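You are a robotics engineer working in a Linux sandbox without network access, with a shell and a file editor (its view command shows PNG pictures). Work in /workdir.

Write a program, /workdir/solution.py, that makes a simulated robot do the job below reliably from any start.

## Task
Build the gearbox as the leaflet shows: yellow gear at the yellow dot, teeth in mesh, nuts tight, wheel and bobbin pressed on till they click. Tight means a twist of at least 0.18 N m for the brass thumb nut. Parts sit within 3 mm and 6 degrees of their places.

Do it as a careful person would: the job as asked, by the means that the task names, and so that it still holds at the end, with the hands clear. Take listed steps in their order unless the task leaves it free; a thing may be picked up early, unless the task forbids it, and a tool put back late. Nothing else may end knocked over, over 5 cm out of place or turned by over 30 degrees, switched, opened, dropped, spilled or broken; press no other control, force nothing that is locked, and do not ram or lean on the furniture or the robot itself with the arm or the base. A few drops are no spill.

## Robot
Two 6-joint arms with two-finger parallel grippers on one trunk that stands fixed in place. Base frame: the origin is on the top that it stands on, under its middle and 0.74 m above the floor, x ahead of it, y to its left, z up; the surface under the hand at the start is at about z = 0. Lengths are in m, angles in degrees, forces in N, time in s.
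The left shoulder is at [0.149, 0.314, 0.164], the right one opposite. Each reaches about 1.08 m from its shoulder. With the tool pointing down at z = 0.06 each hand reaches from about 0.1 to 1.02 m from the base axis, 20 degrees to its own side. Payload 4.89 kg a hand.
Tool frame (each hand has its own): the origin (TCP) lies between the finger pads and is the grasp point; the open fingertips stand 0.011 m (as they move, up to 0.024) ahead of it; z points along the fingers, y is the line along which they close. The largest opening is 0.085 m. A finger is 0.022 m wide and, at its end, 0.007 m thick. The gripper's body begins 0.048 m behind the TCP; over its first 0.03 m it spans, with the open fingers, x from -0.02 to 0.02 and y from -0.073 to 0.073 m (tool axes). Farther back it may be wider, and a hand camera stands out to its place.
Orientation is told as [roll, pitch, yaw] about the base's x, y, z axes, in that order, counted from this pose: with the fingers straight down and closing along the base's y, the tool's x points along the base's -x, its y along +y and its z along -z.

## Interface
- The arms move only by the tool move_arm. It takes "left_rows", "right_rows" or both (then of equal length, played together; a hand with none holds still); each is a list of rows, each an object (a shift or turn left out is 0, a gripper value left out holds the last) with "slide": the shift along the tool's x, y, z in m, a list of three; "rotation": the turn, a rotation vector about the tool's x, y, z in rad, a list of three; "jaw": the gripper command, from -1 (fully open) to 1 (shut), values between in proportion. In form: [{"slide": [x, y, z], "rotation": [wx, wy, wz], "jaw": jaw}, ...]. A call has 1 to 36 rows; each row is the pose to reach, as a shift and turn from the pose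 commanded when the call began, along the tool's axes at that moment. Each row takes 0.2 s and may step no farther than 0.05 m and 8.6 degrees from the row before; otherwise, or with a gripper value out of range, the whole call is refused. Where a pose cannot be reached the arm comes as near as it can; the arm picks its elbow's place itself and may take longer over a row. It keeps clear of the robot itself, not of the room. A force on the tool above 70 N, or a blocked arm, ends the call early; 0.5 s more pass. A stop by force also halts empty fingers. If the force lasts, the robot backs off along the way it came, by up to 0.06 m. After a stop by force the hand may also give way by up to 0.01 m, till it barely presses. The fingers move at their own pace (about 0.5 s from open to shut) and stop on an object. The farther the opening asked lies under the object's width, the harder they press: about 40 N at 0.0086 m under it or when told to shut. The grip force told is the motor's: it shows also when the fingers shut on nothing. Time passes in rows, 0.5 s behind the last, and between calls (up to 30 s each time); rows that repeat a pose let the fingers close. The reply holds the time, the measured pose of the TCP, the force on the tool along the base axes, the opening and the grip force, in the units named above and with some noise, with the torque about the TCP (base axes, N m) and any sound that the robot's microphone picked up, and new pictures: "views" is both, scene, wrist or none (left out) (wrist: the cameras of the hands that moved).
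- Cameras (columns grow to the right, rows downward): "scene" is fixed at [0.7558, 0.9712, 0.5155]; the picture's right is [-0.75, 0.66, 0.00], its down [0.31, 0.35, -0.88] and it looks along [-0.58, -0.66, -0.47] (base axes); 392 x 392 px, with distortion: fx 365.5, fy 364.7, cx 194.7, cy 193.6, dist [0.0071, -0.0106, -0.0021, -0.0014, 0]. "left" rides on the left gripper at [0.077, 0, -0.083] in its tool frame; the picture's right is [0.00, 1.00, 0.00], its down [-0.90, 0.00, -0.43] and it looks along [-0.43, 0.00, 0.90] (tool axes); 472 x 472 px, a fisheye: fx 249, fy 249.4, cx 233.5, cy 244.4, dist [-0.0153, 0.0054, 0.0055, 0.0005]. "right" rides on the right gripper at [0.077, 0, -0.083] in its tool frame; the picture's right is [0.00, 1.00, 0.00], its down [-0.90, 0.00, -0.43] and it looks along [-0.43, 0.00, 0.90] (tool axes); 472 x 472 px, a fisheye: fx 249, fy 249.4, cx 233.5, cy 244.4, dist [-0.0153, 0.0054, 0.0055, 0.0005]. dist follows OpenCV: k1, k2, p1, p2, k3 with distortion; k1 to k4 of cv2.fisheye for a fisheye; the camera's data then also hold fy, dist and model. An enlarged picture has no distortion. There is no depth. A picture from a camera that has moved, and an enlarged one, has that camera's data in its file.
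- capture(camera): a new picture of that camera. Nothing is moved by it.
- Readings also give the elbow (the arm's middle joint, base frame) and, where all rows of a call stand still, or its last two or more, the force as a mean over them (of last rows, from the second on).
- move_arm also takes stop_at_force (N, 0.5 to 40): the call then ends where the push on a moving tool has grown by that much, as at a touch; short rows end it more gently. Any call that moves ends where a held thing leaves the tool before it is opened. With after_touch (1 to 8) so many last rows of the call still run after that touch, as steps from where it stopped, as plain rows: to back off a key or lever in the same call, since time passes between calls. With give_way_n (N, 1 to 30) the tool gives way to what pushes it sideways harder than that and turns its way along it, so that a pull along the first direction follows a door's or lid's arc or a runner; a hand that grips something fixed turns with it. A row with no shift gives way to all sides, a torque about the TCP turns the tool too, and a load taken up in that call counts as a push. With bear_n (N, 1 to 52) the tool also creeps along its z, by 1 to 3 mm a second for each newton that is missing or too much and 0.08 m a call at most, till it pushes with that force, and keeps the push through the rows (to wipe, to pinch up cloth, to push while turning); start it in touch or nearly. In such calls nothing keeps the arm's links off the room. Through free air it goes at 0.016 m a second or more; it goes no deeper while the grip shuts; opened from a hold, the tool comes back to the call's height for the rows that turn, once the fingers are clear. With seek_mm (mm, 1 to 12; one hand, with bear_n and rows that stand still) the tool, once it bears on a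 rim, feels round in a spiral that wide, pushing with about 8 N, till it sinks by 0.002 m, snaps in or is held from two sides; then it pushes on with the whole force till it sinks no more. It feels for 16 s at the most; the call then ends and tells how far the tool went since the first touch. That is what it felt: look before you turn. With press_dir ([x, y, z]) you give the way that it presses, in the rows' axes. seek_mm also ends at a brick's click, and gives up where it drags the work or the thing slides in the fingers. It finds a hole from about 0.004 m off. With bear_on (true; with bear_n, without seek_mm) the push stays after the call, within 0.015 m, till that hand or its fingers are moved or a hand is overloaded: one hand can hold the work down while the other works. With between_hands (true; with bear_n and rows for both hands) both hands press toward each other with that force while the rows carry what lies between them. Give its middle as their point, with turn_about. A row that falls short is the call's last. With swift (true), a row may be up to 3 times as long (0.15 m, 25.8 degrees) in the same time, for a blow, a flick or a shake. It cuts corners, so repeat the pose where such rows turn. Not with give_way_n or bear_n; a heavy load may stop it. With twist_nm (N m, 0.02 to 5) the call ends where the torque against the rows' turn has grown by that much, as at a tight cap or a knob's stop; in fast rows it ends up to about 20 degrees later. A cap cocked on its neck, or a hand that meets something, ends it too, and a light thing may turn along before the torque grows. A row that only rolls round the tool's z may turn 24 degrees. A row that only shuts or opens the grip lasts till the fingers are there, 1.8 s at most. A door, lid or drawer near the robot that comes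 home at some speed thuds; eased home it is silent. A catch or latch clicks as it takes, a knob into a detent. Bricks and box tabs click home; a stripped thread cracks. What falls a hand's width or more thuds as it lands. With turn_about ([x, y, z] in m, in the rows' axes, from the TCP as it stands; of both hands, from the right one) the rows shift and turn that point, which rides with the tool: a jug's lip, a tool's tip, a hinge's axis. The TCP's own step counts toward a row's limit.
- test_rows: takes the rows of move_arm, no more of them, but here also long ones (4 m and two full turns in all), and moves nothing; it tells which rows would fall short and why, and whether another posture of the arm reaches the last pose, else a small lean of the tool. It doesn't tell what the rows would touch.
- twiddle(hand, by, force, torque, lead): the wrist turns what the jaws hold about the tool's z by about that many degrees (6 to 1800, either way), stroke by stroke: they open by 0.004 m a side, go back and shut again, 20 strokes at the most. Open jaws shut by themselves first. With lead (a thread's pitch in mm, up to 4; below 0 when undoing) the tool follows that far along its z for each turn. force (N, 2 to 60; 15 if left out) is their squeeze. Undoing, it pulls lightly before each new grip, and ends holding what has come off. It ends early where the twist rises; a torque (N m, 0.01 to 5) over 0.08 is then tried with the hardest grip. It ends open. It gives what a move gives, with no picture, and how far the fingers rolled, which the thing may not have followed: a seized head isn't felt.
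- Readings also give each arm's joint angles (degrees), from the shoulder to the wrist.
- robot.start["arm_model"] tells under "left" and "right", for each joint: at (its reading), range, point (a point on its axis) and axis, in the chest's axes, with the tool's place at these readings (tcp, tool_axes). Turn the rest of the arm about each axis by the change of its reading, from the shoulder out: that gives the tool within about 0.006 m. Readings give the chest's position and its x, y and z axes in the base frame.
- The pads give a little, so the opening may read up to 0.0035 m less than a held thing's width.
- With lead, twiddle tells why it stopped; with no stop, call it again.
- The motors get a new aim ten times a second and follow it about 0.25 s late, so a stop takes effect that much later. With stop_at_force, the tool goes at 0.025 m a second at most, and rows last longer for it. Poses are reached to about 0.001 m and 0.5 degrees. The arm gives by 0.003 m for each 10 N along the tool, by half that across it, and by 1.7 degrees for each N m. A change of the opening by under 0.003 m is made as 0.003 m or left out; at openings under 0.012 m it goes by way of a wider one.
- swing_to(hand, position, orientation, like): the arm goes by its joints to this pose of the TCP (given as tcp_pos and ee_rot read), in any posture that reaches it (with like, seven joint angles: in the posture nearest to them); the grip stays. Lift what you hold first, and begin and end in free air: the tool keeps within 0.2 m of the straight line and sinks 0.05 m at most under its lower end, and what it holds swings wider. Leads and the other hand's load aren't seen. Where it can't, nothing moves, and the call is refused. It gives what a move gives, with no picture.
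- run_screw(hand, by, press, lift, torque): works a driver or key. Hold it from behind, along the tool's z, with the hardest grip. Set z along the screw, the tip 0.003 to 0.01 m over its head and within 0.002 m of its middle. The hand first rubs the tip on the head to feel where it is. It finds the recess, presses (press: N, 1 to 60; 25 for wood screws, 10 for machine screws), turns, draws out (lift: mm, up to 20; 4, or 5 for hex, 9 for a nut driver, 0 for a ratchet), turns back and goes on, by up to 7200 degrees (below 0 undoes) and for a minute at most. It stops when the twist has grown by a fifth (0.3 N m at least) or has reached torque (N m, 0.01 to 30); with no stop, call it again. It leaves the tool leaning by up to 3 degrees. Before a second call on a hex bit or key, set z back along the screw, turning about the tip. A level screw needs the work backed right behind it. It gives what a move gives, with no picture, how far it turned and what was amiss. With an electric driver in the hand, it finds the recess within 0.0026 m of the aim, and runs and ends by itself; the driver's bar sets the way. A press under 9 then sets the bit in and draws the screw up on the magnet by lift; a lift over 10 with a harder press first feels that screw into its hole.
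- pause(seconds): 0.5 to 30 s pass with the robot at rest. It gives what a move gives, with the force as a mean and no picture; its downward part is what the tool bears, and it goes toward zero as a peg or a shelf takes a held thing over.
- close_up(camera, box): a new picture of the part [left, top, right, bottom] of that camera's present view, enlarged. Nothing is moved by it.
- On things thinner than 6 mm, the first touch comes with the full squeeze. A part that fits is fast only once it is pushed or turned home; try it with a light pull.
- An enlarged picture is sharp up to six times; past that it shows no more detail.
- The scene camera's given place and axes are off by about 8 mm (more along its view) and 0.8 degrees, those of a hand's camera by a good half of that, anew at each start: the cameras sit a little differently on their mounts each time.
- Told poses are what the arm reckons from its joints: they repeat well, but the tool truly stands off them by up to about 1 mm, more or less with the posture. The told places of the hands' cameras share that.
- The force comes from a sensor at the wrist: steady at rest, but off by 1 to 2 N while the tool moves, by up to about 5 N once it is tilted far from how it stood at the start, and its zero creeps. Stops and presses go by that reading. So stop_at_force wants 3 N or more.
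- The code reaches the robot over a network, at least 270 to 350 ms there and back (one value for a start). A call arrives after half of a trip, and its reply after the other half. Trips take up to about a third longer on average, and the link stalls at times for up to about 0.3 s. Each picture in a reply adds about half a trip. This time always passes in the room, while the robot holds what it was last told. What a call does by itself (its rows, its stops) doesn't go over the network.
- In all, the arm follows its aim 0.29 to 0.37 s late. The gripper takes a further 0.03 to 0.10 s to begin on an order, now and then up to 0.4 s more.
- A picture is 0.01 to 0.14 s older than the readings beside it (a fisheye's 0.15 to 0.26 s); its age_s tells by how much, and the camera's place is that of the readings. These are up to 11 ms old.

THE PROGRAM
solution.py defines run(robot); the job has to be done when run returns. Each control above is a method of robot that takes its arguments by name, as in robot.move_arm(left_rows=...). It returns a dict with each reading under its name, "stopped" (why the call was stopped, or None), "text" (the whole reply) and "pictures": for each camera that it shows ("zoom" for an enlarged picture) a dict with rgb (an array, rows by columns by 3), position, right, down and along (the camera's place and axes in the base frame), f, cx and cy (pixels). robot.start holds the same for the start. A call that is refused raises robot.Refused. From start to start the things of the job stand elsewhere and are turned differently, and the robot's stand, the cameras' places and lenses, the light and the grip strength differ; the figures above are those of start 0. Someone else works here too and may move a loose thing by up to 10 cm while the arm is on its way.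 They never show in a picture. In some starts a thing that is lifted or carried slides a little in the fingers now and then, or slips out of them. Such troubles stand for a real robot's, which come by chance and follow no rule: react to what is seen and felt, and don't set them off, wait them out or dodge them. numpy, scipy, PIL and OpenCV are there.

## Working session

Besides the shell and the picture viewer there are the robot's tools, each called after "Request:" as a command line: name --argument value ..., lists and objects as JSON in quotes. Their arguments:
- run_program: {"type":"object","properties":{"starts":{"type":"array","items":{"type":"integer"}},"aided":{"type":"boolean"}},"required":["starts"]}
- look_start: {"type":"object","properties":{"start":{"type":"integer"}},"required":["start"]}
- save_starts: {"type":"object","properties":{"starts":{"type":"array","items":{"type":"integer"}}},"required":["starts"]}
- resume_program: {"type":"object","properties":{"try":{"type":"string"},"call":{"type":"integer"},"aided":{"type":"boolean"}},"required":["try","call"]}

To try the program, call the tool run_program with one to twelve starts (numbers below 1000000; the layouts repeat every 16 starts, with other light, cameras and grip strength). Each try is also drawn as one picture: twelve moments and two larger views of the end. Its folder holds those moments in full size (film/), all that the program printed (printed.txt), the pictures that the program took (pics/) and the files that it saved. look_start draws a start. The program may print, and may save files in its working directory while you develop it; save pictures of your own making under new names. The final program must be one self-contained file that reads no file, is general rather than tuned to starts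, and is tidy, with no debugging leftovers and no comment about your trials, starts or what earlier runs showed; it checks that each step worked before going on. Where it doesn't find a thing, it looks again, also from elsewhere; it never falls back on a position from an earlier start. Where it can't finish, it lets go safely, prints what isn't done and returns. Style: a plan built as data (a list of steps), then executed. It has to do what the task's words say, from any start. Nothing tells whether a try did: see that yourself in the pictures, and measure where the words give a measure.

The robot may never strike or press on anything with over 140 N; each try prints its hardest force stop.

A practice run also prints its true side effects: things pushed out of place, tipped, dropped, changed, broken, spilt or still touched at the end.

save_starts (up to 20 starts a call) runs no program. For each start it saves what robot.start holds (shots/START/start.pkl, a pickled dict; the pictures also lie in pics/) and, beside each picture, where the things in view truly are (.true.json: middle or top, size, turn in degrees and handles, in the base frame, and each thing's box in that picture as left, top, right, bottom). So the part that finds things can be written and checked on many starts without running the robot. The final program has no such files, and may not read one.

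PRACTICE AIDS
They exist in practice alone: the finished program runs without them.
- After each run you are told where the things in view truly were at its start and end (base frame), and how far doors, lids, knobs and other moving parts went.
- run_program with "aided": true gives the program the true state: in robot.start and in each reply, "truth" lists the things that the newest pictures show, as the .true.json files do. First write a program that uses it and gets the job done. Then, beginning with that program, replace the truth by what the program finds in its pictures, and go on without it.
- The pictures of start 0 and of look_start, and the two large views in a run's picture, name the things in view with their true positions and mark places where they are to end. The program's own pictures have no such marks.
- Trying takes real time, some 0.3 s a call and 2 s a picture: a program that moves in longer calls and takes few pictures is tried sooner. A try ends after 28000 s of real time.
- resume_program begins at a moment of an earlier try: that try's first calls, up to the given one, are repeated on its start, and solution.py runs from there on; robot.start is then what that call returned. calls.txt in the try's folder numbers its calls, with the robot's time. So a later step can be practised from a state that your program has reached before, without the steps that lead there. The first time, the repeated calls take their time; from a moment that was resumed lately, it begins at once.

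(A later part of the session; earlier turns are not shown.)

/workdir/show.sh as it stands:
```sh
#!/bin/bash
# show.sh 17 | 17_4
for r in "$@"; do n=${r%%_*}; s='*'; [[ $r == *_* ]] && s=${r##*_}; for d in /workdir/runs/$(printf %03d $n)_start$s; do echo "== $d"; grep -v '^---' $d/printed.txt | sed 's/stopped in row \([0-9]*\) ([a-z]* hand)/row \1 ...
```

Request:
run_program --starts '[110,108,96,98,99,100,101,104,106,107,109,112]'

```text
start 110: the program ran to its end; ended at 1295 s after 455 calls; force stops 0; side effects: none; picture: runs/030_start110/film.png
truly, at the start (base frame, m): steel axle middle [0.148, -0.014, 0.048], turned -45.0 degrees; steel axle middle [0.18, -0.046, 0.048], turned -45.0 degrees; steel axle middle [0.212, -0.078, 0.048], turned -45.0 degrees; small yellow gear middle [0.166, -0.138, 0.044], turned -45.0 degrees; blue double gear middle [0.463, -0.35, 0.027], turned -45.0 degrees; white spacer middle [0.365, -0.519, 0.006], turned -9.0 degrees; white spacer middle [0.023, -0.139, 0.02], turned -175.0 degrees; large red gear middle [0.503, -0.519, 0.031], turned 48.0 degrees; teal bridge bar middle [0.343, -0.209, 0.03], turned -45.0 degrees; brass thumb nut middle [0.117, -0.198, 0.022], turned 122.0 degrees; brass thumb nut middle [0.305, -0.49, 0.008], turned 158.0 degrees; black hand wheel middle [0.106, -0.078, 0.023], turned -45.0 degrees; green bobbin middle [0.541, -0.399, 0.029], turned -45.0 degrees; gearbox leaflet middle [0.442, -0.022, 0.133], turned -45.0 degrees; gearbox kit board middle [0.293, -0.258, 0.015], turned -45.0 degrees; gearbox base middle [0.269, -0.283, 0.052], turned -45.0 degrees
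truly, at the end (base frame, m): steel axle middle [0.295, -0.309, 0.048], turned -105.0 degrees; steel axle middle [0.264, -0.277, 0.048], turned -90.0 degrees; steel axle middle [0.232, -0.245, 0.048], turned -32.0 degrees; small yellow gear middle [0.232, -0.245, 0.06], turned -81.0 degrees; blue double gear middle [0.263, -0.277, 0.043], turned -45.0 degrees; white spacer middle [0.295, -0.309, 0.036], turned 66.0 degrees; large red gear middle [0.296, -0.309, 0.066], turned 63.0 degrees; teal bridge bar middle [0.269, -0.282, 0.073], turned -45.0 degrees; brass thumb nut middle [0.198, -0.212, 0.085], turned 146.0 degrees; brass thumb nut middle [0.339, -0.353, 0.085], turned -68.0 degrees; black hand wheel middle [0.232, -0.245, 0.088], turned -75.0 degrees; green bobbin middle [0.296, -0.309, 0.094], turned -45.0 degrees; gearbox base middle [0.269, -0.283, 0.052], turned -45.0 degrees
----------------------------------------------------------------------------------------------------------------------------------------------------------------------------------------------------------------------------------------------------------------------------------------------------------------------------------------------------------------------------------------------------------------------------------------------------------------------------------------------------------------------------------------------------------------------------------------------------------------------------------------------------------------------------------------------------------------------------------------------------------------------------------------------------------------------------------------------------------------------------------------------------------------------------------------------------------------------------------------------------------------------------------------------------------------------------------------------------------------------------------------------------------------------------------------------------------------------------------------------------------------------------------------------------------------------------------------------------------------------------------------------------------------------------------------------------------------------------------------------------------------------------------------------------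-----------------------------------------------------------------------------------------------------------------------------------------------------------------------------------------------------------------------------------------------------------------------------------------------------------------------------------------------------------------------------------------------------------------------------------------------------------------------------------------------------------------------------------------------------------------------------------------------------------------------------------------------------------------------------------------------------------------------------------------------------------------------------------------------------------------------------------------------------------------------------------------------------------------------------------------------------------------------------------------------------------------------------------------------

start 108: the program ran to its end; ended at 1047 s after 326 calls; force stops 0; side effects: none; picture: runs/030_start108/film.png
truly, at the start (base frame, m): steel axle middle [0.148, -0.014, 0.048], turned -45.0 degrees; steel axle middle [0.18, -0.046, 0.048], turned -45.0 degrees; steel axle middle [0.212, -0.078, 0.048], turned -45.0 degrees; small yellow gear middle [0.166, -0.138, 0.044], turned -45.0 degrees; blue double gear middle [0.463, -0.35, 0.027], turned -45.0 degrees; white spacer middle [0.368, -0.515, 0.006], turned 38.0 degrees; white spacer middle [0.058, -0.126, 0.02], turned -45.0 degrees; large red gear middle [0.511, -0.519, 0.03], turned 23.0 degrees; teal bridge bar middle [0.343, -0.209, 0.03], turned -45.0 degrees; brass thumb nut middle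 [0.101, -0.17, 0.022], turned 26.0 degrees; brass thumb nut middle [0.381, -0.457, 0.022], turned -166.0 degrees; black hand wheel middle [0.106, -0.078, 0.023], turned -45.0 degrees; green bobbin middle [0.541, -0.399, 0.029], turned -45.0 degrees; gearbox leaflet middle [0.497, -0.083, 0.133], turned -43.0 degrees; gearbox kit board middle [0.293, -0.258, 0.015], turned -45.0 degrees; gearbox base middle [0.269, -0.283, 0.052], turned -45.0 degrees
truly, at the end (base frame, m): steel axle middle [0.295, -0.31, 0.048], turned -105.0 degrees; steel axle middle [0.263, -0.277, 0.048], turned -91.0 degrees; steel axle middle [0.231, -0.246, 0.048], turned -90.0 degrees; small yellow gear middle [0.231, -0.245, 0.06], turned -73.0 degrees; blue double gear middle [0.264, -0.277, 0.043], turned -49.0 degrees; white spacer middle [0.295, -0.31, 0.036], turned 129.0 degrees; white spacer middle [0.263, -0.277, 0.062], turned -35.0 degrees; large red gear middle [0.295, -0.31, 0.066], turned 27.0 degrees; teal bridge bar middle [0.269, -0.283, 0.073], turned -45.0 degrees; brass thumb nut middle [0.198, -0.212, 0.085], turned -41.0 degrees; brass thumb nut middle [0.339, -0.354, 0.085], turned -165.0 degrees; black hand wheel middle [0.231, -0.245, 0.088], turned -76.0 degrees; green bobbin middle [0.295, -0.31, 0.094], turned -45.0 degrees; gearbox base middle [0.268, -0.283, 0.052], turned -45.0 degrees
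------------------------------------------------------------------------------------------------------------------------------------------------------------------------------------------------------------------------------------------------------------------------------------------------------------------------------------------------------------------------------------------------------------------------------------------------------------------------------------------------------------------------------------------------------------------------------------------------------------------------------------------------------------------------------------------------------------------------------------------------------------------------------------------------------------------------------------------------------------------------------------------------------------------------------------------------------------------------------------------------------------------------------------------------------------------------------------------------------------------------------------------------------------------------------------------------------------------------------------------------------------------------------------------------------------------------------------------------------------------------------------------------------------------------------------------------------------------------------------------------------------------------------------------------------------------------------------------------------------------------------------------------------------------------------------------------------------------------------------------------------------------------------------------------------------------------------------------------------------------------------------------------------------------------------------------------------------------------------------------------------------------------------------------------------------------------------------------------------------------------------------------------------------------------------------------------------------------------------------------------------------------------------------------------------------------------------------------------------------------------------------------------------------------------------------------------------------------------------------------------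---------------------------------------------------------------------------------------------------

start 96: the program ran to its end; ended at 1384 s after 466 calls; force stops 0; side effects: none; picture: runs/030_start96/film.png
truly, at the start (base frame, m): steel axle middle [0.552, 0.417, 0.048], turned -135.0 degrees; steel axle middle [0.52, 0.385, 0.048], turned -135.0 degrees; steel axle middle [0.488, 0.354, 0.048], turned -135.0 degrees; small yellow gear middle [0.428, 0.4, 0.044], turned -135.0 degrees; blue double gear middle [0.216, 0.103, 0.027], turned -135.0 degrees; white spacer middle [0.18, 0.166, 0.02], turned -135.0 degrees; white spacer middle [0.433, 0.584, 0.006], turned 27.0 degrees; large red gear middle [0.098, 0.048, 0.038], turned 135.0 degrees; teal bridge bar middle [0.357, 0.223, 0.03], turned -135.0 degrees; brass thumb nut middle [0.351, 0.462, 0.022], turned -62.0 degrees; brass thumb nut middle [0.104, 0.186, 0.022], turned -167.0 degrees; black hand wheel middle [0.488, 0.46, 0.023], turned -135.0 degrees; green bobbin middle [0.166, 0.025, 0.029], turned -135.0 degrees; gearbox leaflet middle [0.514, 0.121, 0.133], turned -139.0 degrees; gearbox kit board middle [0.308, 0.272, 0.015], turned -135.0 degrees; gearbox base middle [0.283, 0.297, 0.052], turned -135.0 degrees
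truly, at the end (base frame, m): steel axle middle [0.32, 0.334, 0.048], turned -103.0 degrees; steel axle middle [0.256, 0.27, 0.048], turned -166.0 degrees; steel axle middle [0.288, 0.302, 0.048], turned -11.0 degrees; small yellow gear middle [0.32, 0.334, 0.06], turned -136.0 degrees; blue double gear middle [0.288, 0.302, 0.043], turned -98.0 degrees; white spacer middle [0.256, 0.271, 0.036], turned 153.0 degrees; white spacer middle [0.288, 0.302, 0.062], turned -18.0 degrees; large red gear middle [0.256, 0.27, 0.066], turned 170.0 degrees; teal bridge bar middle [0.283, 0.297, 0.073], turned -135.0 degrees; brass thumb nut middle [0.354, 0.367, 0.085], turned -123.0 degrees; brass thumb nut middle [0.212, 0.226, 0.085], turned 135.0 degrees; black hand wheel middle [0.32, 0.334, 0.088], turned -175.0 degrees; green bobbin middle [0.256, 0.27, 0.094], turned -136.0 degrees; gearbox base middle [0.283, 0.297, 0.052], turned -135.0 degrees; gearbox kit board middle [0.307, 0.272, 0.015], turned -135.0 degrees
----------------------------------------------------------------------------------------------------------------------------------------------------------------------------------------------------------------------------------------------------------------------------------------------------------------------------------------------------------------------------------------------------------------------------------------------------------------------------------------------------------------------------------------------------------------------------------------------------------------------------------------------------------------------------------------------------------------------------------------------------------------------------------------------------------------------------------------------------------------------------------------------------------------------------------------------------------------------------------------------------------------------------------------------------------------------------------------------------------------------------------------------------------------------------------------------------------------------------------------------------------------------------------------------------------------------------------------------------------------------------------------------------------------------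-----------------------------------------------------------------------------------------------------------------------------------------------------------------------------------------------------------------------------------------------------------------------------------------------------------------------------------------------------------------------------------------------------------------------------------------------------------------------------------------------------------------------------------------------------------------------------------------------------------------------------------------------------------------------------------------------------------------------------------------------------------------------------------------------------------------------------------------------------------------------------------------------------------------------------------------------------------------------------------------------------------------------------------------------------------------------------------------------------------------------------------------------------------------------------

start 98: the program ran to its end; ended at 1063 s after 337 calls; force stops 0; side effects: none; picture: runs/030_start98/film.png
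truly, at the start (base frame, m): steel axle middle [0.149, -0.014, 0.048], turned -45.0 degrees; steel axle middle [0.18, -0.046, 0.048], turned -45.0 degrees; steel axle middle [0.212, -0.078, 0.048], turned -45.0 degrees; small yellow gear middle [0.166, -0.138, 0.044], turned -45.0 degrees; blue double gear middle [0.482, -0.318, 0.027], turned -18.0 degrees; white spacer middle [0.318, -0.45, 0.006], turned 69.0 degrees; white spacer middle [0.029, -0.145, 0.02], turned -171.0 degrees; large red gear middle [0.498, -0.518, 0.031], turned 58.0 degrees; teal bridge bar middle [0.343, -0.209, 0.03], turned -45.0 degrees; brass thumb nut middle [0.074, -0.209, 0.012], turned -165.0 degrees; brass thumb nut middle [0.363, -0.407, 0.022], turned -50.0 degrees; black hand wheel middle [0.106, -0.078, 0.023], turned -45.0 degrees; green bobbin middle [0.541, -0.399, 0.029], turned -45.0 degrees; gearbox leaflet middle [0.47, -0.063, 0.133], turned -41.0 degrees; gearbox kit board middle [0.293, -0.258, 0.015], turned -45.0 degrees; gearbox base middle [0.269, -0.283, 0.052], turned -45.0 degrees
truly, at the end (base frame, m): steel axle middle [0.295, -0.309, 0.048], turned -105.0 degrees; steel axle middle [0.263, -0.277, 0.048], turned -90.0 degrees; steel axle middle [0.232, -0.246, 0.048], turned -15.0 degrees; small yellow gear middle [0.231, -0.246, 0.06], turned -81.0 degrees; blue double gear middle [0.263, -0.277, 0.043], turned -9.0 degrees; white spacer middle [0.295, -0.31, 0.036], turned 159.0 degrees; white spacer middle [0.263, -0.278, 0.062], turned 129.0 degrees; large red gear middle [0.295, -0.31, 0.066], turned 64.0 degrees; teal bridge bar middle [0.268, -0.283, 0.073], turned -45.0 degrees; brass thumb nut middle [0.339, -0.354, 0.085], turned 92.0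 degrees; brass thumb nut middle [0.198, -0.212, 0.085], turned -41.0 degrees; black hand wheel middle [0.231, -0.246, 0.088], turned -76.0 degrees; green bobbin middle [0.295, -0.31, 0.094], turned -45.0 degrees; gearbox base middle [0.269, -0.283, 0.052], turned -45.0 degrees
---------------------------------------------------------------------------------------------------------------------------------------------------------------------------------------------------------------------------------------------------------------------------------------------------------------------------------------------------------------------------------------------------------------------------------------------------------------------------------------------------------------------------------------------------------------------------------------------------------------------------------------------------------------------------------------------------------------------------------------------------------------------------------------------------------------------------------------------------------------------------------------------------------------------------------------------------------------------------------------------------------------------------------------------------------------------------------------------------------------------------------------------------------------------------------------------------------------------------------------------------------------------------------------------------------------------------------------------------------------------------------------------------------------------------------------------------------------------------------------------------------------------------------------------------------------------------------------------------------------------------------------------------------------------------------------------------------------------------------------------------------------------------------------------------------------------------------------------------------------------------------------------------------------------------------------------------------------------------------------------------------------------------------------------------------------------------------------------------------------------------------------------------------------------------------------------------------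------------------------------------------------------------------------------------------------------------------------------------------------------------------------------------------------------------------------------------------------------------------------------------------------------------------------------------------------------------------------------------------

start 99: the program ran to its end; ended at 1425 s after 497 calls; force stops 0; side effects: none; picture: runs/030_start99/film.png
truly, at the start (base frame, m): steel axle middle [0.148, -0.014, 0.048], turned -45.0 degrees; steel axle middle [0.18, -0.046, 0.048], turned -45.0 degrees; steel axle middle [0.212, -0.078, 0.048], turned -45.0 degrees; small yellow gear middle [0.166, -0.138, 0.044], turned -45.0 degrees; blue double gear middle [0.463, -0.35, 0.027], turned -45.0 degrees; white spacer middle [0.289, -0.476, 0.006], turned 52.0 degrees; white spacer middle [0.063, -0.161, 0.02], turned -148.0 degrees; large red gear middle [0.426, -0.469, 0.038], turned -108.0 degrees; teal bridge bar middle [0.343, -0.209, 0.03], turned -45.0 degrees; brass thumb nut middle [0.115, -0.203, 0.022], turned 82.0 degrees; brass thumb nut middle [0.32, -0.455, 0.012], turned -107.0 degrees; black hand wheel middle [0.106, -0.078, 0.023], turned -45.0 degrees; green bobbin middle [0.541, -0.399, 0.029], turned -45.0 degrees; gearbox leaflet middle [0.535, -0.118, 0.133], turned -43.0 degrees; gearbox base middle [0.269, -0.283, 0.052], turned -45.0 degrees; gearbox kit board middle [0.293, -0.258, 0.015], turned -45.0 degrees
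truly, at the end (base frame, m): steel axle middle [0.295, -0.309, 0.048], turned -105.0 degrees; steel axle middle [0.264, -0.277, 0.048], turned -90.0 degrees; steel axle middle [0.232, -0.245, 0.048], turned -105.0 degrees; small yellow gear middle [0.232, -0.245, 0.06], turned -81.0 degrees; blue double gear middle [0.264, -0.278, 0.043], turned -46.0 degrees; white spacer middle [0.295, -0.309, 0.036], turned 8.0 degrees; white spacer middle [0.264, -0.277, 0.062], turned 123.0 degrees; large red gear middle [0.295, -0.309, 0.066], turned -81.0 degrees; teal bridge bar middle [0.269, -0.282, 0.073], turned -45.0 degrees; brass thumb nut middle [0.198, -0.212, 0.085], turned 129.0 degrees; brass thumb nut middle [0.339, -0.353, 0.085], turned -171.0 degrees; black hand wheel middle [0.232, -0.245, 0.088], turned -76.0 degrees; green bobbin middle [0.295, -0.309, 0.094], turned -45.0 degrees; gearbox base middle [0.269, -0.283, 0.052], turned -45.0 degrees
--------------------------------------------------------------------------------------------------------------------------------------------------------------------------------------------------------------------------------------------------------------------------------------------------------------------------------------------------------------------------------------------------------------------------------------------------------------------------------------------------------------------------------------------------------------------------------------------------------------------------------------------------------------------------------------------------------------------------------------------------------------------------------------------------------------------------------------------------------------------------------------------------------------------------------------------------------------------------------------------------------------------------------------------------------------------------------------------------------------------------------------------------------------------------------------------------------------------------------------------------------------------------------------------------------------------------------------------------------------------------------------------------------------------------------------------------------------------------------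-------------------------------------------------------------------------------------------------------------------------------------------------------------------------------------------------------------------------------------------------------------------------------------------------------------------------------------------------------------------------------------------------------------------------------------------------------------------------------------------------------------------------------------------------------------------------------------------------------------------------------------------------------------------------------------------------------------------------------------------------------------------------------------------------------------------------------------------------------------------------------------------------------------------------------------------------------------------------------------------------------------------------------------------------------------------------------------------------------------------

start 100: the program ran to its end; ended at 1161 s after 388 calls; force stops 0; side effects: none; picture: runs/030_start100/film.png
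truly, at the start (base frame, m): steel axle middle [0.148, -0.014, 0.048], turned -45.0 degrees; steel axle middle [0.18, -0.046, 0.048], turned -45.0 degrees; steel axle middle [0.212, -0.078, 0.048], turned -45.0 degrees; small yellow gear middle [0.166, -0.138, 0.044], turned -45.0 degrees; blue double gear middle [0.488, -0.324, 0.027], turned -150.0 degrees; white spacer middle [0.297, -0.486, 0.006], turned -137.0 degrees; white spacer middle [0.018, -0.163, 0.009], turned 140.0 degrees; large red gear middle [0.468, -0.454, 0.038], turned -45.0 degrees; teal bridge bar middle [0.343, -0.209, 0.03], turned -45.0 degrees; brass thumb nut middle [0.037, -0.188, 0.012], turned -38.0 degrees; brass thumb nut middle [0.355, -0.454, 0.022], turned 20.0 degrees; black hand wheel middle [0.106, -0.078, 0.023], turned -45.0 degrees; green bobbin middle [0.541, -0.399, 0.029], turned -45.0 degrees; gearbox leaflet middle [0.487, -0.088, 0.133], turned -46.0 degrees; gearbox kit board middle [0.293, -0.258, 0.015], turned -45.0 degrees; gearbox base middle [0.269, -0.283, 0.052], turned -45.0 degrees
truly, at the end (base frame, m): steel axle middle [0.296, -0.309, 0.048], turned -104.0 degrees; steel axle middle [0.264, -0.278, 0.048], turned -90.0 degrees; steel axle middle [0.232, -0.246, 0.048], turned 1.0 degrees; small yellow gear middle [0.232, -0.246, 0.06], turned -81.0 degrees; blue double gear middle [0.264, -0.278, 0.043], turned -117.0 degrees; white spacer middle [0.296, -0.309, 0.036], turned -29.0 degrees; large red gear middle [0.296, -0.309, 0.066], turned -26.0 degrees; teal bridge bar middle [0.269, -0.283, 0.073], turned -45.0 degrees; brass thumb nut middle [0.34, -0.354, 0.085], turned 71.0 degrees; brass thumb nut middle [0.199, -0.212, 0.085],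 turned 28.0 degrees; black hand wheel middle [0.232, -0.246, 0.088], turned -75.0 degrees; green bobbin middle [0.296, -0.309, 0.094], turned -45.0 degrees; gearbox base middle [0.269, -0.283, 0.052], turned -45.0 degrees
-----------------------------------------------------------------------------------------------------------------------------------------------------------------------------------------------------------------------------------------------------------------------------------------------------------------------------------------------------------------------------------------------------------------------------------------------------------------------------------------------------------------------------------------------------------------------------------------------------------------------------------------------------------------------------------------------------------------------------------------------------------------------------------------------------------------------------------------------------------------------------------------------------------------------------------------------------------------------------------------------------------------------------------------------------------------------------------------------------------------------------------------------------------------------------------------------------------------------------------------------------------------------------------------------------------------------------------------------------------------------------------------------------------------------------------------------------------------------------------------------------------------------------------------------------------------------------------------------------------------------------------------------------------------------------------------------------------------------------------------------------------------------------------------------------------------------------------------------------------------------------------------------------------------------------------------------------------------------------------------------------------------------------------------------------------------------------------------------------------------------------------------------------------------------------------------------------------------------------------------------------------------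----------------------------------------------------------------------------------------------------------------------------------------------------------------------------------------------------------------------------------------------------------------------------------------------------------------------------------

start 101: the program ran to its end; ended at 1020 s after 342 calls; force stops 0; side effects: none; picture: runs/030_start101/film.png
truly, at the start (base frame, m): steel axle middle [0.148, -0.014, 0.048], turned -45.0 degrees; steel axle middle [0.18, -0.046, 0.048], turned -45.0 degrees; steel axle middle [0.212, -0.078, 0.048], turned -45.0 degrees; small yellow gear middle [0.166, -0.138, 0.044], turned -45.0 degrees; blue double gear middle [0.463, -0.35, 0.027], turned -45.0 degrees; white spacer middle [0.322, -0.503, 0.006], turned 64.0 degrees; white spacer middle [0.043, -0.176, 0.006], turned -77.0 degrees; large red gear middle [0.468, -0.454, 0.038], turned -45.0 degrees; teal bridge bar middle [0.343, -0.209, 0.03], turned -45.0 degrees; brass thumb nut middle [0.1, -0.192, 0.022], turned -35.0 degrees; brass thumb nut middle [0.387, -0.448, 0.022], turned 73.0 degrees; black hand wheel middle [0.106, -0.078, 0.023], turned -45.0 degrees; green bobbin middle [0.541, -0.399, 0.029], turned -45.0 degrees; gearbox leaflet middle [0.437, -0.025, 0.133], turned -47.0 degrees
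truly, at the end (base frame, m): steel axle middle [0.263, -0.277, 0.048], turned -91.0 degrees; steel axle middle [0.232, -0.245, 0.048], turned -18.0 degrees; small yellow gear middle [0.232, -0.246, 0.06], turned -81.0 degrees; blue double gear middle [0.263, -0.277, 0.043], turned -45.0 degrees; white spacer middle [0.296, -0.309, 0.036], turned 110.0 degrees; large red gear middle [0.296, -0.309, 0.066], turned -8.0 degrees; teal bridge bar middle [0.269, -0.283, 0.073], turned -45.0 degrees; brass thumb nut middle [0.198, -0.212, 0.085], turned -69.0 degrees; brass thumb nut middle [0.339, -0.353, 0.085], turned 71.0 degrees; black hand wheel middle [0.232, -0.246, 0.088], turned -75.0 degrees; green bobbin middle [0.296, -0.309, 0.094], turned -45.0 degrees; gearbox base middle [0.269, -0.283, 0.052], turned -45.0 degrees
---------------------------------------------------------------------------------------------------------------------------------------------------------------------------------------------------------------------------------------------------------------------------------------------------------------------------------------------------------------------------------------------------------------------------------------------------------------------------------------------------------------------------------------------------------------------------------------------------------------------------------------------------------------------------------------------------------------------------------------------------------------------------------------------------------------------------------------------------------------------------------------------------------------------------------------------------------------------------------------------------------------------------------------------------------------------------------------------------------------------------------------------------------------------------------------------------------------------------------------------------------------------------------------------------------------------------------------------------------------------------------------------------------------------------------------------------------------------------------------------------------------------------------------------------------------------------------------------------------------------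------------------------------------------------------------------------------------------------------------------------------------------------------------------------------------------------------------------------------------------------------------------------------------------------------------------------------------------------------------------------------------------------------------------------------------------------------------------------------------------------------------------------------------------------------------------------------------------------------------------------------------------------------------------------------------------------------------------------------------------------------------------------------------------------------------------------------------------------------------------------------------------------------------------------------------------------------------------------------

start 104: the program ran to its end; ended at 1262 s after 425 calls; force stops 0; side effects: none; picture: runs/030_start104/film.png
truly, at the start (base frame, m): steel axle middle [0.148, -0.014, 0.048], turned -45.0 degrees; steel axle middle [0.18, -0.046, 0.048], turned -45.0 degrees; steel axle middle [0.212, -0.078, 0.048], turned -45.0 degrees; small yellow gear middle [0.166, -0.138, 0.044], turned -45.0 degrees; blue double gear middle [0.463, -0.35, 0.027], turned -45.0 degrees; white spacer middle [0.289, -0.476, 0.006], turned -92.0 degrees; white spacer middle [0.091, -0.134, 0.02], turned 96.0 degrees; large red gear middle [0.468, -0.454, 0.038], turned -45.0 degrees; teal bridge bar middle [0.343, -0.209, 0.03], turned -45.0 degrees; brass thumb nut middle [0.111, -0.214, 0.022], turned 131.0 degrees; brass thumb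 nut middle [0.398, -0.498, 0.022], turned 27.0 degrees; black hand wheel middle [0.106, -0.078, 0.023], turned -45.0 degrees; green bobbin middle [0.541, -0.399, 0.029], turned -45.0 degrees; gearbox leaflet middle [0.431, -0.064, 0.133], turned -46.0 degrees; gearbox kit board middle [0.293, -0.258, 0.015], turned -45.0 degrees; gearbox base middle [0.269, -0.283, 0.052], turned -45.0 degrees
truly, at the end (base frame, m): steel axle middle [0.296, -0.309, 0.048], turned -102.0 degrees; steel axle middle [0.264, -0.277, 0.048], turned -90.0 degrees; steel axle middle [0.232, -0.246, 0.048], turned -103.0 degrees; small yellow gear middle [0.232, -0.246, 0.06], turned -81.0 degrees; blue double gear middle [0.264, -0.278, 0.043], turned -44.0 degrees; white spacer middle [0.296, -0.309, 0.036], turned -61.0 degrees; white spacer middle [0.264, -0.278, 0.062], turned 66.0 degrees; large red gear middle [0.295, -0.309, 0.066], turned -10.0 degrees; teal bridge bar middle [0.269, -0.283, 0.073], turned -45.0 degrees; brass thumb nut middle [0.198, -0.212, 0.085], turned 22.0 degrees; brass thumb nut middle [0.34, -0.353, 0.085], turned 31.0 degrees; black hand wheel middle [0.232, -0.246, 0.088], turned -75.0 degrees; green bobbin middle [0.295, -0.309, 0.094], turned -30.0 degrees; gearbox base middle [0.269, -0.283, 0.052], turned -45.0 degrees
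------------------------------------------------------------------------------------------------------------------------------------------------------------------------------------------------------------------------------------------------------------------------------------------------------------------------------------------------------------------------------------------------------------------------------------------------------------------------------------------------------------------------------------------------------------------------------------------------------------------------------------------------------------------------------------------------------------------------------------------------------------------------------------------------------------------------------------------------------------------------------------------------------------------------------------------------------------------------------------------------------------------------------------------------------------------------------------------------------------------------------------------------------------------------------------------------------------------------------------------------------------------------------------------------------------------------------------------------------------------------------------------------------------------------------------------------------------------------------------------------------------------------------------------------------------------------------------------------------------------------------------------------------------------------------------------------------------------------------------------------------------------------------------------------------------------------------------------------------------------------------------------------------------------------------------------------------------------------------------------------------------------------------------------------------------------------------------------------------------------------------------------------------------------------------------------------------------------------------------------------------------------------------------------------------------------------------------------------------------------------------------------------------------------------------------------------------------------------------------------------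---------------------------------------------------------------------------------------------------

start 106: the program ran to its end; ended at 1293 s after 440 calls; force stops 0; side effects: none; picture: runs/030_start106/film.png
truly, at the start (base frame, m): steel axle middle [0.148, -0.014, 0.048], turned -45.0 degrees; steel axle middle [0.18, -0.046, 0.048], turned -45.0 degrees; steel axle middle [0.212, -0.078, 0.048], turned -45.0 degrees; small yellow gear middle [0.166, -0.138, 0.044], turned -45.0 degrees; blue double gear middle [0.463, -0.35, 0.027], turned -45.0 degrees; white spacer middle [0.4, -0.385, 0.02], turned -45.0 degrees; white spacer middle [0.059, -0.156, 0.02], turned 128.0 degrees; large red gear middle [0.515, -0.512, 0.03], turned -39.0 degrees; teal bridge bar middle [0.343, -0.209, 0.03], turned -45.0 degrees; brass thumb nut middle [0.05, -0.238, 0.008], turned 133.0 degrees; brass thumb nut middle [0.369, -0.461, 0.022], turned -25.0 degrees; black hand wheel middle [0.106, -0.078, 0.023], turned -45.0 degrees; green bobbin middle [0.541, -0.399, 0.029], turned -45.0 degrees; gearbox leaflet middle [0.57, -0.151, 0.133], turned -55.0 degrees; gearbox kit board middle [0.293, -0.258, 0.015], turned -45.0 degrees; gearbox base middle [0.269, -0.283, 0.052], turned -45.0 degrees
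truly, at the end (base frame, m): steel axle middle [0.296, -0.309, 0.048], turned -105.0 degrees; steel axle middle [0.232, -0.246, 0.048], turned -120.0 degrees; steel axle middle [0.264, -0.277, 0.048], turned -75.0 degrees; small yellow gear middle [0.232, -0.246, 0.06], turned -81.0 degrees; blue double gear middle [0.264, -0.278, 0.043], turned -45.0 degrees; white spacer middle [0.296, -0.31, 0.036], turned -30.0 degrees; white spacer middle [0.264, -0.278, 0.062], turned 124.0 degrees; large red gear middle [0.295, -0.31, 0.066], turned -27.0 degrees; teal bridge bar middle [0.269, -0.283, 0.073], turned -45.0 degrees; brass thumb nut middle [0.34, -0.353, 0.085], turned -106.0 degrees; brass thumb nut middle [0.199, -0.212, 0.085], turned -23.0 degrees; black hand wheel middle [0.232, -0.246, 0.088], turned -75.0 degrees; green bobbin middle [0.295, -0.31, 0.094], turned -51.0 degrees; gearbox base middle [0.269, -0.283, 0.052], turned -45.0 degrees
----------------------------------------------------------------------------------------------------------------------------------------------------------------------------------------------------------------------------------------------------------------------------------------------------------------------------------------------------------------------------------------------------------------------------------------------------------------------------------------------------------------------------------------------------------------------------------------------------------------------------------------------------------------------------------------------------------------------------------------------------------------------------------------------------------------------------------------------------------------------------------------------------------------------------------------------------------------------------------------------------------------------------------------------------------------------------------------------------------------------------------------------------------------------------------------------------------------------------------------------------------------------------------------------------------------------------------------------------------------------------------------------------------------------------------------------------------------------------------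-----------------------------------------------------------------------------------------------------------------------------------------------------------------------------------------------------------------------------------------------------------------------------------------------------------------------------------------------------------------------------------------------------------------------------------------------------------------------------------------------------------------------------------------------------------------------------------------------------------------------------------------------------------------------------------------------------------------------------------------------------------------------------------------------------------------------------------------------------------------------------------------------------------------------------------------------------------------------------------------------------------------------------------------------------------------------------------------------------------------

start 107: the program ran to its end; ended at 1072 s after 351 calls; force stops 0; side effects: none; picture: runs/030_start107/film.png
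truly, at the start (base frame, m): steel axle middle [0.148, -0.014, 0.048], turned -45.0 degrees; steel axle middle [0.18, -0.046, 0.048], turned -45.0 degrees; steel axle middle [0.212, -0.078, 0.048], turned -45.0 degrees; small yellow gear middle [0.166, -0.138, 0.044], turned -45.0 degrees; blue double gear middle [0.463, -0.35, 0.027], turned -45.0 degrees; white spacer middle [0.289, -0.484, 0.006], turned 105.0 degrees; white spacer middle [0.025, -0.135, 0.02], turned -75.0 degrees; large red gear middle [0.52, -0.512, 0.03], turned -43.0 degrees; teal bridge bar middle [0.343, -0.209, 0.03], turned -45.0 degrees; brass thumb nut middle [0.093, -0.158, 0.022], turned -36.0 degrees; brass thumb nut middle [0.325, -0.441, 0.022], turned -100.0 degrees; black hand wheel middle [0.106, -0.078, 0.023], turned -45.0 degrees; green bobbin middle [0.541, -0.399, 0.029], turned -45.0 degrees; gearbox leaflet middle [0.479, -0.06, 0.133], turned -42.0 degrees; gearbox kit board middle [0.293, -0.258, 0.015], turned -45.0 degrees; gearbox base middle [0.269, -0.283, 0.052], turned -45.0 degrees
truly, at the end (base frame, m): steel axle middle [0.296, -0.309, 0.048], turned -106.0 degrees; steel axle middle [0.264, -0.277, 0.048], turned -92.0 degrees; steel axle middle [0.232, -0.245, 0.048], turned -122.0 degrees; small yellow gear middle [0.232, -0.245, 0.06], turned -73.0 degrees; blue double gear middle [0.264, -0.277, 0.043], turned -48.0 degrees; white spacer middle [0.295, -0.309, 0.036], turned 150.0 degrees; white spacer middle [0.264, -0.277, 0.062], turned -139.0 degrees; large red gear middle [0.296, -0.309, 0.066], turned 9.0 degrees; teal bridge bar middle [0.269, -0.282, 0.073], turned -45.0 degrees; brass thumb nut middle [0.34, -0.353, 0.085], turned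 -123.0 degrees; brass thumb nut middle [0.198, -0.212, 0.085], turned -96.0 degrees; black hand wheel middle [0.232, -0.245, 0.088], turned -76.0 degrees; green bobbin middle [0.296, -0.309, 0.094], turned -44.0 degrees; gearbox base middle [0.269, -0.282, 0.052], turned -45.0 degrees
-------------------------------------------------------------------------------------------------------------------------------------------------------------------------------------------------------------------------------------------------------------------------------------------------------------------------------------------------------------------------------------------------------------------------------------------------------------------------------------------------------------------------------------------------------------------------------------------------------------------------------------------------------------------------------------------------------------------------------------------------------------------------------------------------------------------------------------------------------------------------------------------------------------------------------------------------------------------------------------------------------------------------------------------------------------------------------------------------------------------------------------------------------------------------------------------------------------------------------------------------------------------------------------------------------------------------------------------------------------------------------------------------------------------------------------------------------------------------------------------------------------------------------------------------------------------------------------------------------------------------------------------------------------------------------------------------------------------------------------------------------------------------------------------------------------------------------------------------------------------------------------------------------------------------------------------------------------------------------------------------------------------------------------------------------------------------------------------------------------------------------------------------------------------------------------------------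--------------------------------------------------------------------------------------------------------------------------------------------------------------------------------------------------------------------------------------------------------------------------------------------------------------------------------------------------------------------------------------------------

start 109: the program ran to its end; ended at 1014 s after 322 calls; force stops 0; side effects: none; picture: runs/030_start109/film.png
truly, at the start (base frame, m): steel axle middle [0.552, 0.417, 0.048], turned -135.0 degrees; steel axle middle [0.52, 0.385, 0.048], turned -135.0 degrees; steel axle middle [0.488, 0.354, 0.048], turned -135.0 degrees; small yellow gear middle [0.428, 0.4, 0.044], turned -135.0 degrees; blue double gear middle [0.259, 0.082, 0.027], turned -119.0 degrees; white spacer middle [0.1, 0.247, 0.009], turned -136.0 degrees; white spacer middle [0.423, 0.595, 0.006], turned -6.0 degrees; large red gear middle [0.112, 0.098, 0.038], turned -135.0 degrees; teal bridge bar middle [0.357, 0.223, 0.03], turned -135.0 degrees; brass thumb nut middle [0.382, 0.462, 0.022], turned -108.0 degrees; brass thumb nut middle [0.038, 0.212, 0.008], turned 39.0 degrees; black hand wheel middle [0.488, 0.46, 0.023], turned -135.0 degrees; green bobbin middle [0.166, 0.025, 0.029], turned -135.0 degrees; gearbox leaflet middle [0.528, 0.127, 0.133], turned -134.0 degrees; gearbox base middle [0.283, 0.297, 0.052], turned -135.0 degrees; gearbox kit board middle [0.308, 0.272, 0.015], turned -135.0 degrees
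truly, at the end (base frame, m): steel axle middle [0.256, 0.27, 0.048], turned -148.0 degrees; steel axle middle [0.32, 0.334, 0.048], turned -75.0 degrees; steel axle middle [0.288, 0.302, 0.048], turned -135.0 degrees; small yellow gear middle [0.428, 0.4, 0.044], turned -135.0 degrees; blue double gear middle [0.252, 0.035, 0.013], turned 99.0 degrees; white spacer middle [0.256, 0.27, 0.036], turned 44.0 degrees; white spacer middle [0.423, 0.595, 0.006], turned -6.0 degrees; large red gear middle [0.112, 0.098, 0.038], turned -135.0 degrees; teal bridge bar middle [0.358, 0.223, 0.03], turned -135.0 degrees; brass thumb nut middle [0.444, 0.474, 0.022], turned -108.0 degrees; brass thumb nut middle [0.038, 0.212, 0.008], turned 39.0 degrees; black hand wheel middle [0.488, 0.46, 0.023], turned -135.0 degrees; green bobbin middle [0.166, 0.025, 0.029], turned -135.0 degrees; gearbox base middle [0.283, 0.297, 0.052], turned -135.0 degrees; gearbox kit board middle [0.308, 0.272, 0.015], turned -135.0 degrees
-------------------------------------------------------------------------------------------------------------------------------------------------------------------------------------------------------------------------------------------------------------------------------------------------------------------------------------------------------------------------------------------------------------------------------------------------------------------------------------------------------------------------------------------------------------------------------------------------------------------------------------------------------------------------------------------------------------------------------------------------------------------------------------------------------------------------------------------------------------------------------------------------------------------------------------------------------------------------------------------------------------------------------------------------------------------------------------------------------------------------------------------------------------------------------------------------------------------------------------------------------------------------------------------------------------------------------------------------------------------------------------------------------------------------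--------------------------------------------------------------------------------------------------------------------------------------------------------------------------------------------------------------------------------------------------------------------------------------------------------------------------------------------------------------------------------------------------------------------------------------------------------------------------------------------------------------------------------------------------------------------------------------------------------------------------------------------------------------------------------------------------------------------------------------------------------------------------------------------------------------------------------------------------------------------------------------------------------------------------------------------------------------------------------------------------------------------------------------------------------------------------------------------------------------------------------------------------------------------------

start 112: the program ran to its end; ended at 1040 s after 339 calls; force stops 0; side effects: none; picture: runs/030_start112/film.png
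truly, at the start (base frame, m): steel axle middle [0.552, 0.417, 0.048], turned -135.0 degrees; steel axle middle [0.52, 0.385, 0.048], turned -135.0 degrees; steel axle middle [0.488, 0.354, 0.048], turned -135.0 degrees; small yellow gear middle [0.428, 0.4, 0.044], turned -135.0 degrees; blue double gear middle [0.216, 0.103, 0.027], turned -135.0 degrees; white spacer middle [0.18, 0.166, 0.02], turned -135.0 degrees; white spacer middle [0.433, 0.584, 0.006], turned 27.0 degrees; large red gear middle [0.098, 0.048, 0.038], turned 135.0 degrees; teal bridge bar middle [0.357, 0.223, 0.03], turned -135.0 degrees; brass thumb nut middle [0.351, 0.462, 0.022], turned -62.0 degrees; brass thumb nut middle [0.104, 0.186, 0.022], turned -167.0 degrees; black hand wheel middle [0.488, 0.46, 0.023], turned -135.0 degrees; green bobbin middle [0.166, 0.025, 0.029], turned -135.0 degrees; gearbox leaflet middle [0.514, 0.121, 0.133], turned -139.0 degrees; gearbox kit board middle [0.308, 0.272, 0.015], turned -135.0 degrees; gearbox base middle [0.283, 0.297, 0.052], turned -135.0 degrees
truly, at the end (base frame, m): steel axle middle [0.257, 0.271, 0.048], turned -150.0 degrees; steel axle middle [0.289, 0.302, 0.048], turned -135.0 degrees; small yellow gear middle [0.321, 0.334, 0.06], turned -136.0 degrees; blue double gear middle [0.289, 0.303, 0.043], turned -98.0 degrees; white spacer middle [0.256, 0.271, 0.036], turned -104.0 degrees; large red gear middle [0.257, 0.27, 0.066], turned 171.0 degrees; teal bridge bar middle [0.283, 0.297, 0.073], turned -135.0 degrees; brass thumb nut middle [0.354, 0.367, 0.085], turned -119.0 degrees; brass thumb nut middle [0.212, 0.227, 0.085], turned 131.0 degrees; black hand wheel middle [0.321, 0.334, 0.088], turned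 -179.0 degrees; green bobbin middle [0.257, 0.27, 0.094], turned -135.0 degrees; gearbox base middle [0.283, 0.297, 0.052], turned -135.0 degrees; gearbox kit board middle [0.308, 0.272, 0.015], turned -135.0 degrees
----------------------------------------------------------------------------------------------------------------------------------------------------------------------------------------------------------------------------------------------------------------------------------------------------------------------------------------------------------------------------------------------------------------------------------------------------------------------------------------------------------------------------------------------------------------------------------------------------------------------------------------------------------------------------------------------------------------------------------------------------------------------------------------------------------------------------------------------------------------------------------------------------------------------------------------------------------------------------------------------------------------------------------------------------------------------------------------------------------------------------------------------------------------------------------------------------------------------------------------------------------------------------------------------------------------------------------------------------------------------------------------------------------------------------------------------------------------------------------------------------------------------------------------------------------------------------------------------------------------------------------------------------------------------------------------------------------------------------------------------------------------------------------------------------------------------------------------------------------------------------------------------------------------------------------------------------------------------------------------------------------------------------------------------------------------------------------------------------------------------------------------------------------------------------------------------------------------------------------------------------------------------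-----------------------------------------------------------------------------------------------------------------------------------------------------------------------------------------------------------------------------------------------------------------------------------------------------------------------------
```

```bash
cd /workdir && ./show.sh 30_109 | sed -n '/^blue gear on the middle axle (snap/,$p' | cut -c1-190 | head -90
```

```text
blue gear on the middle axle (snap 173, t 423)
 [180] picked blue double gear slant 0 tool 0 middle [-0.2 -0. 22.5] gap 33.6
blue gear on the middle axle: the blue double gear slipped out of the fingers
 [188] base moved [ 0.6 0.1 -0.1] [0.54, 0.54]
 [192] inspect [259. 82.] blue double gear -> [0.07, 0.01]
 [201] inspect [283. 135.] blue double gear -> [0.1, 0.39, 0.13, 0.25, 0.14, 0.26]
 [201] overview (20, 90)
 [215] inspect [259. 117.] blue double gear -> blue double gear [264.2 122.2 27.1] tilt 172 [0.4, 0.71]
 [215] drag out blue double gear [264.2 122.2 27.1]
 [222] dragged to [264.2 101.7 27.1] tool 5
blue gear on the middle axle: the blue double gear lay where the hand could not take it
 [230] base moved [-0. 0.1 -0.1] [0.47, 0.47]
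 [234] inspect [264. 102.] blue double gear -> blue double gear [266.2 103.4 26. ] tilt 180 [0.71]
 [234] drag out blue double gear [266.2 103.4 26. ]
 [241] dragged to [266.2 82.9 26. ] tool 25
blue gear on the middle axle: the blue double gear lay where the hand could not take it
 [249] base moved [-0.1 -0.3 0.1] [0.53, 0.53]
 [253] inspect [266. 83.] blue double gear -> blue double gear [267.1 82.4 25.9] tilt 180 [0.71]
 [253] drag out blue double gear [267.1 82.4 25.9]
 [261] dragged to [246.6 82.4 25.9] tool 0
blue gear on the middle axle: the blue double gear lay where the hand could not take it
 [268] base moved [ 0.1 0.3 -0. ] [0.49, 0.49]
 [272] inspect [247. 82.] blue double gear -> blue double gear [246.6 83.2 26.2] tilt 180 [0.7]
 [272] drag out blue double gear [246.6 83.2 26.2]
 [279] dragged to [246.6 62.7 26.2] tool 0
blue gear on the middle axle: the blue double gear lay where the hand could not take it
 [286] base moved [ 0. -0.1 0. ] [0.49, 0.49]
 [290] inspect [247. 63.] blue double gear -> blue double gear [246.3 63. 26.2] tilt 180 [0.72]
 [290] drag out blue double gear [246.3 63. 26.2]
 [297] dragged to [246.3 42.5 26.2] tool 0
blue gear on the middle axle: the blue double gear lay where the hand could not take it
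 [304] base moved [-0.2 0.1 -0. ] [0.49, 0.49]
 [308] inspect [246. 42.] blue double gear -> blue double gear [252.3 34.8 12.9] tilt 177 [0.55, 0.67]
 [308] drag out blue double gear [252.3 34.8 12.9]
blue gear on the middle axle: the blue double gear lies where the hand cannot take it
 [315] base moved [ 0.1 -0.2 0.1] [0.53, 0.53]
 [319] inspect [252. 35.] blue double gear -> blue double gear [252. 35.3 12.5] tilt 180 [0.6]
 [319] drag out blue double gear [252. 35.3 12.5]
blue gear on the middle axle: the blue double gear lies where the hand cannot take it
Stopped: gave up after 8 tries
Not done: blue gear on the middle axle, red gear in mesh on the far axle, yellow gear in mesh at the yellow dot, spacer on the blue gear, bridge bar on the posts, nut tight at the yellow dot
```

```bash
cd /workdir && for s in 110 108 96 98 99 100 101 104 106 107 112; do echo "== $s: $(grep -E '^[a-z].*: ' runs/030_start$s/printed.txt | sed 's/^[^:]*: //' | tr '\n' ';' | cut -c1-400) $(grep -c 'built' runs/030_start$s/printed.txt)"; done
```

```text
== 110: the white spacer slipped out of the fingers;the brass thumb nut is no longer where it was seen; 1
== 108:  1
== 96: the steel axle slipped out of the fingers;the white spacer slipped out of the fingers;the brass thumb nut slipped out of the fingers; 1
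== 98:  1
== 99: the brass thumb nut slipped out of the fingers;the brass thumb nut slipped out of the fingers; 1
== 100: the white spacer is no longer where it was seen; 1
== 101:  1
== 104: the brass thumb nut slipped out of the fingers; 1
== 106: the white spacer slipped out of the fingers;the brass thumb nut is no longer where it was seen; 1
== 107:  1
== 112: the large red gear is no longer where it was seen; 1
```

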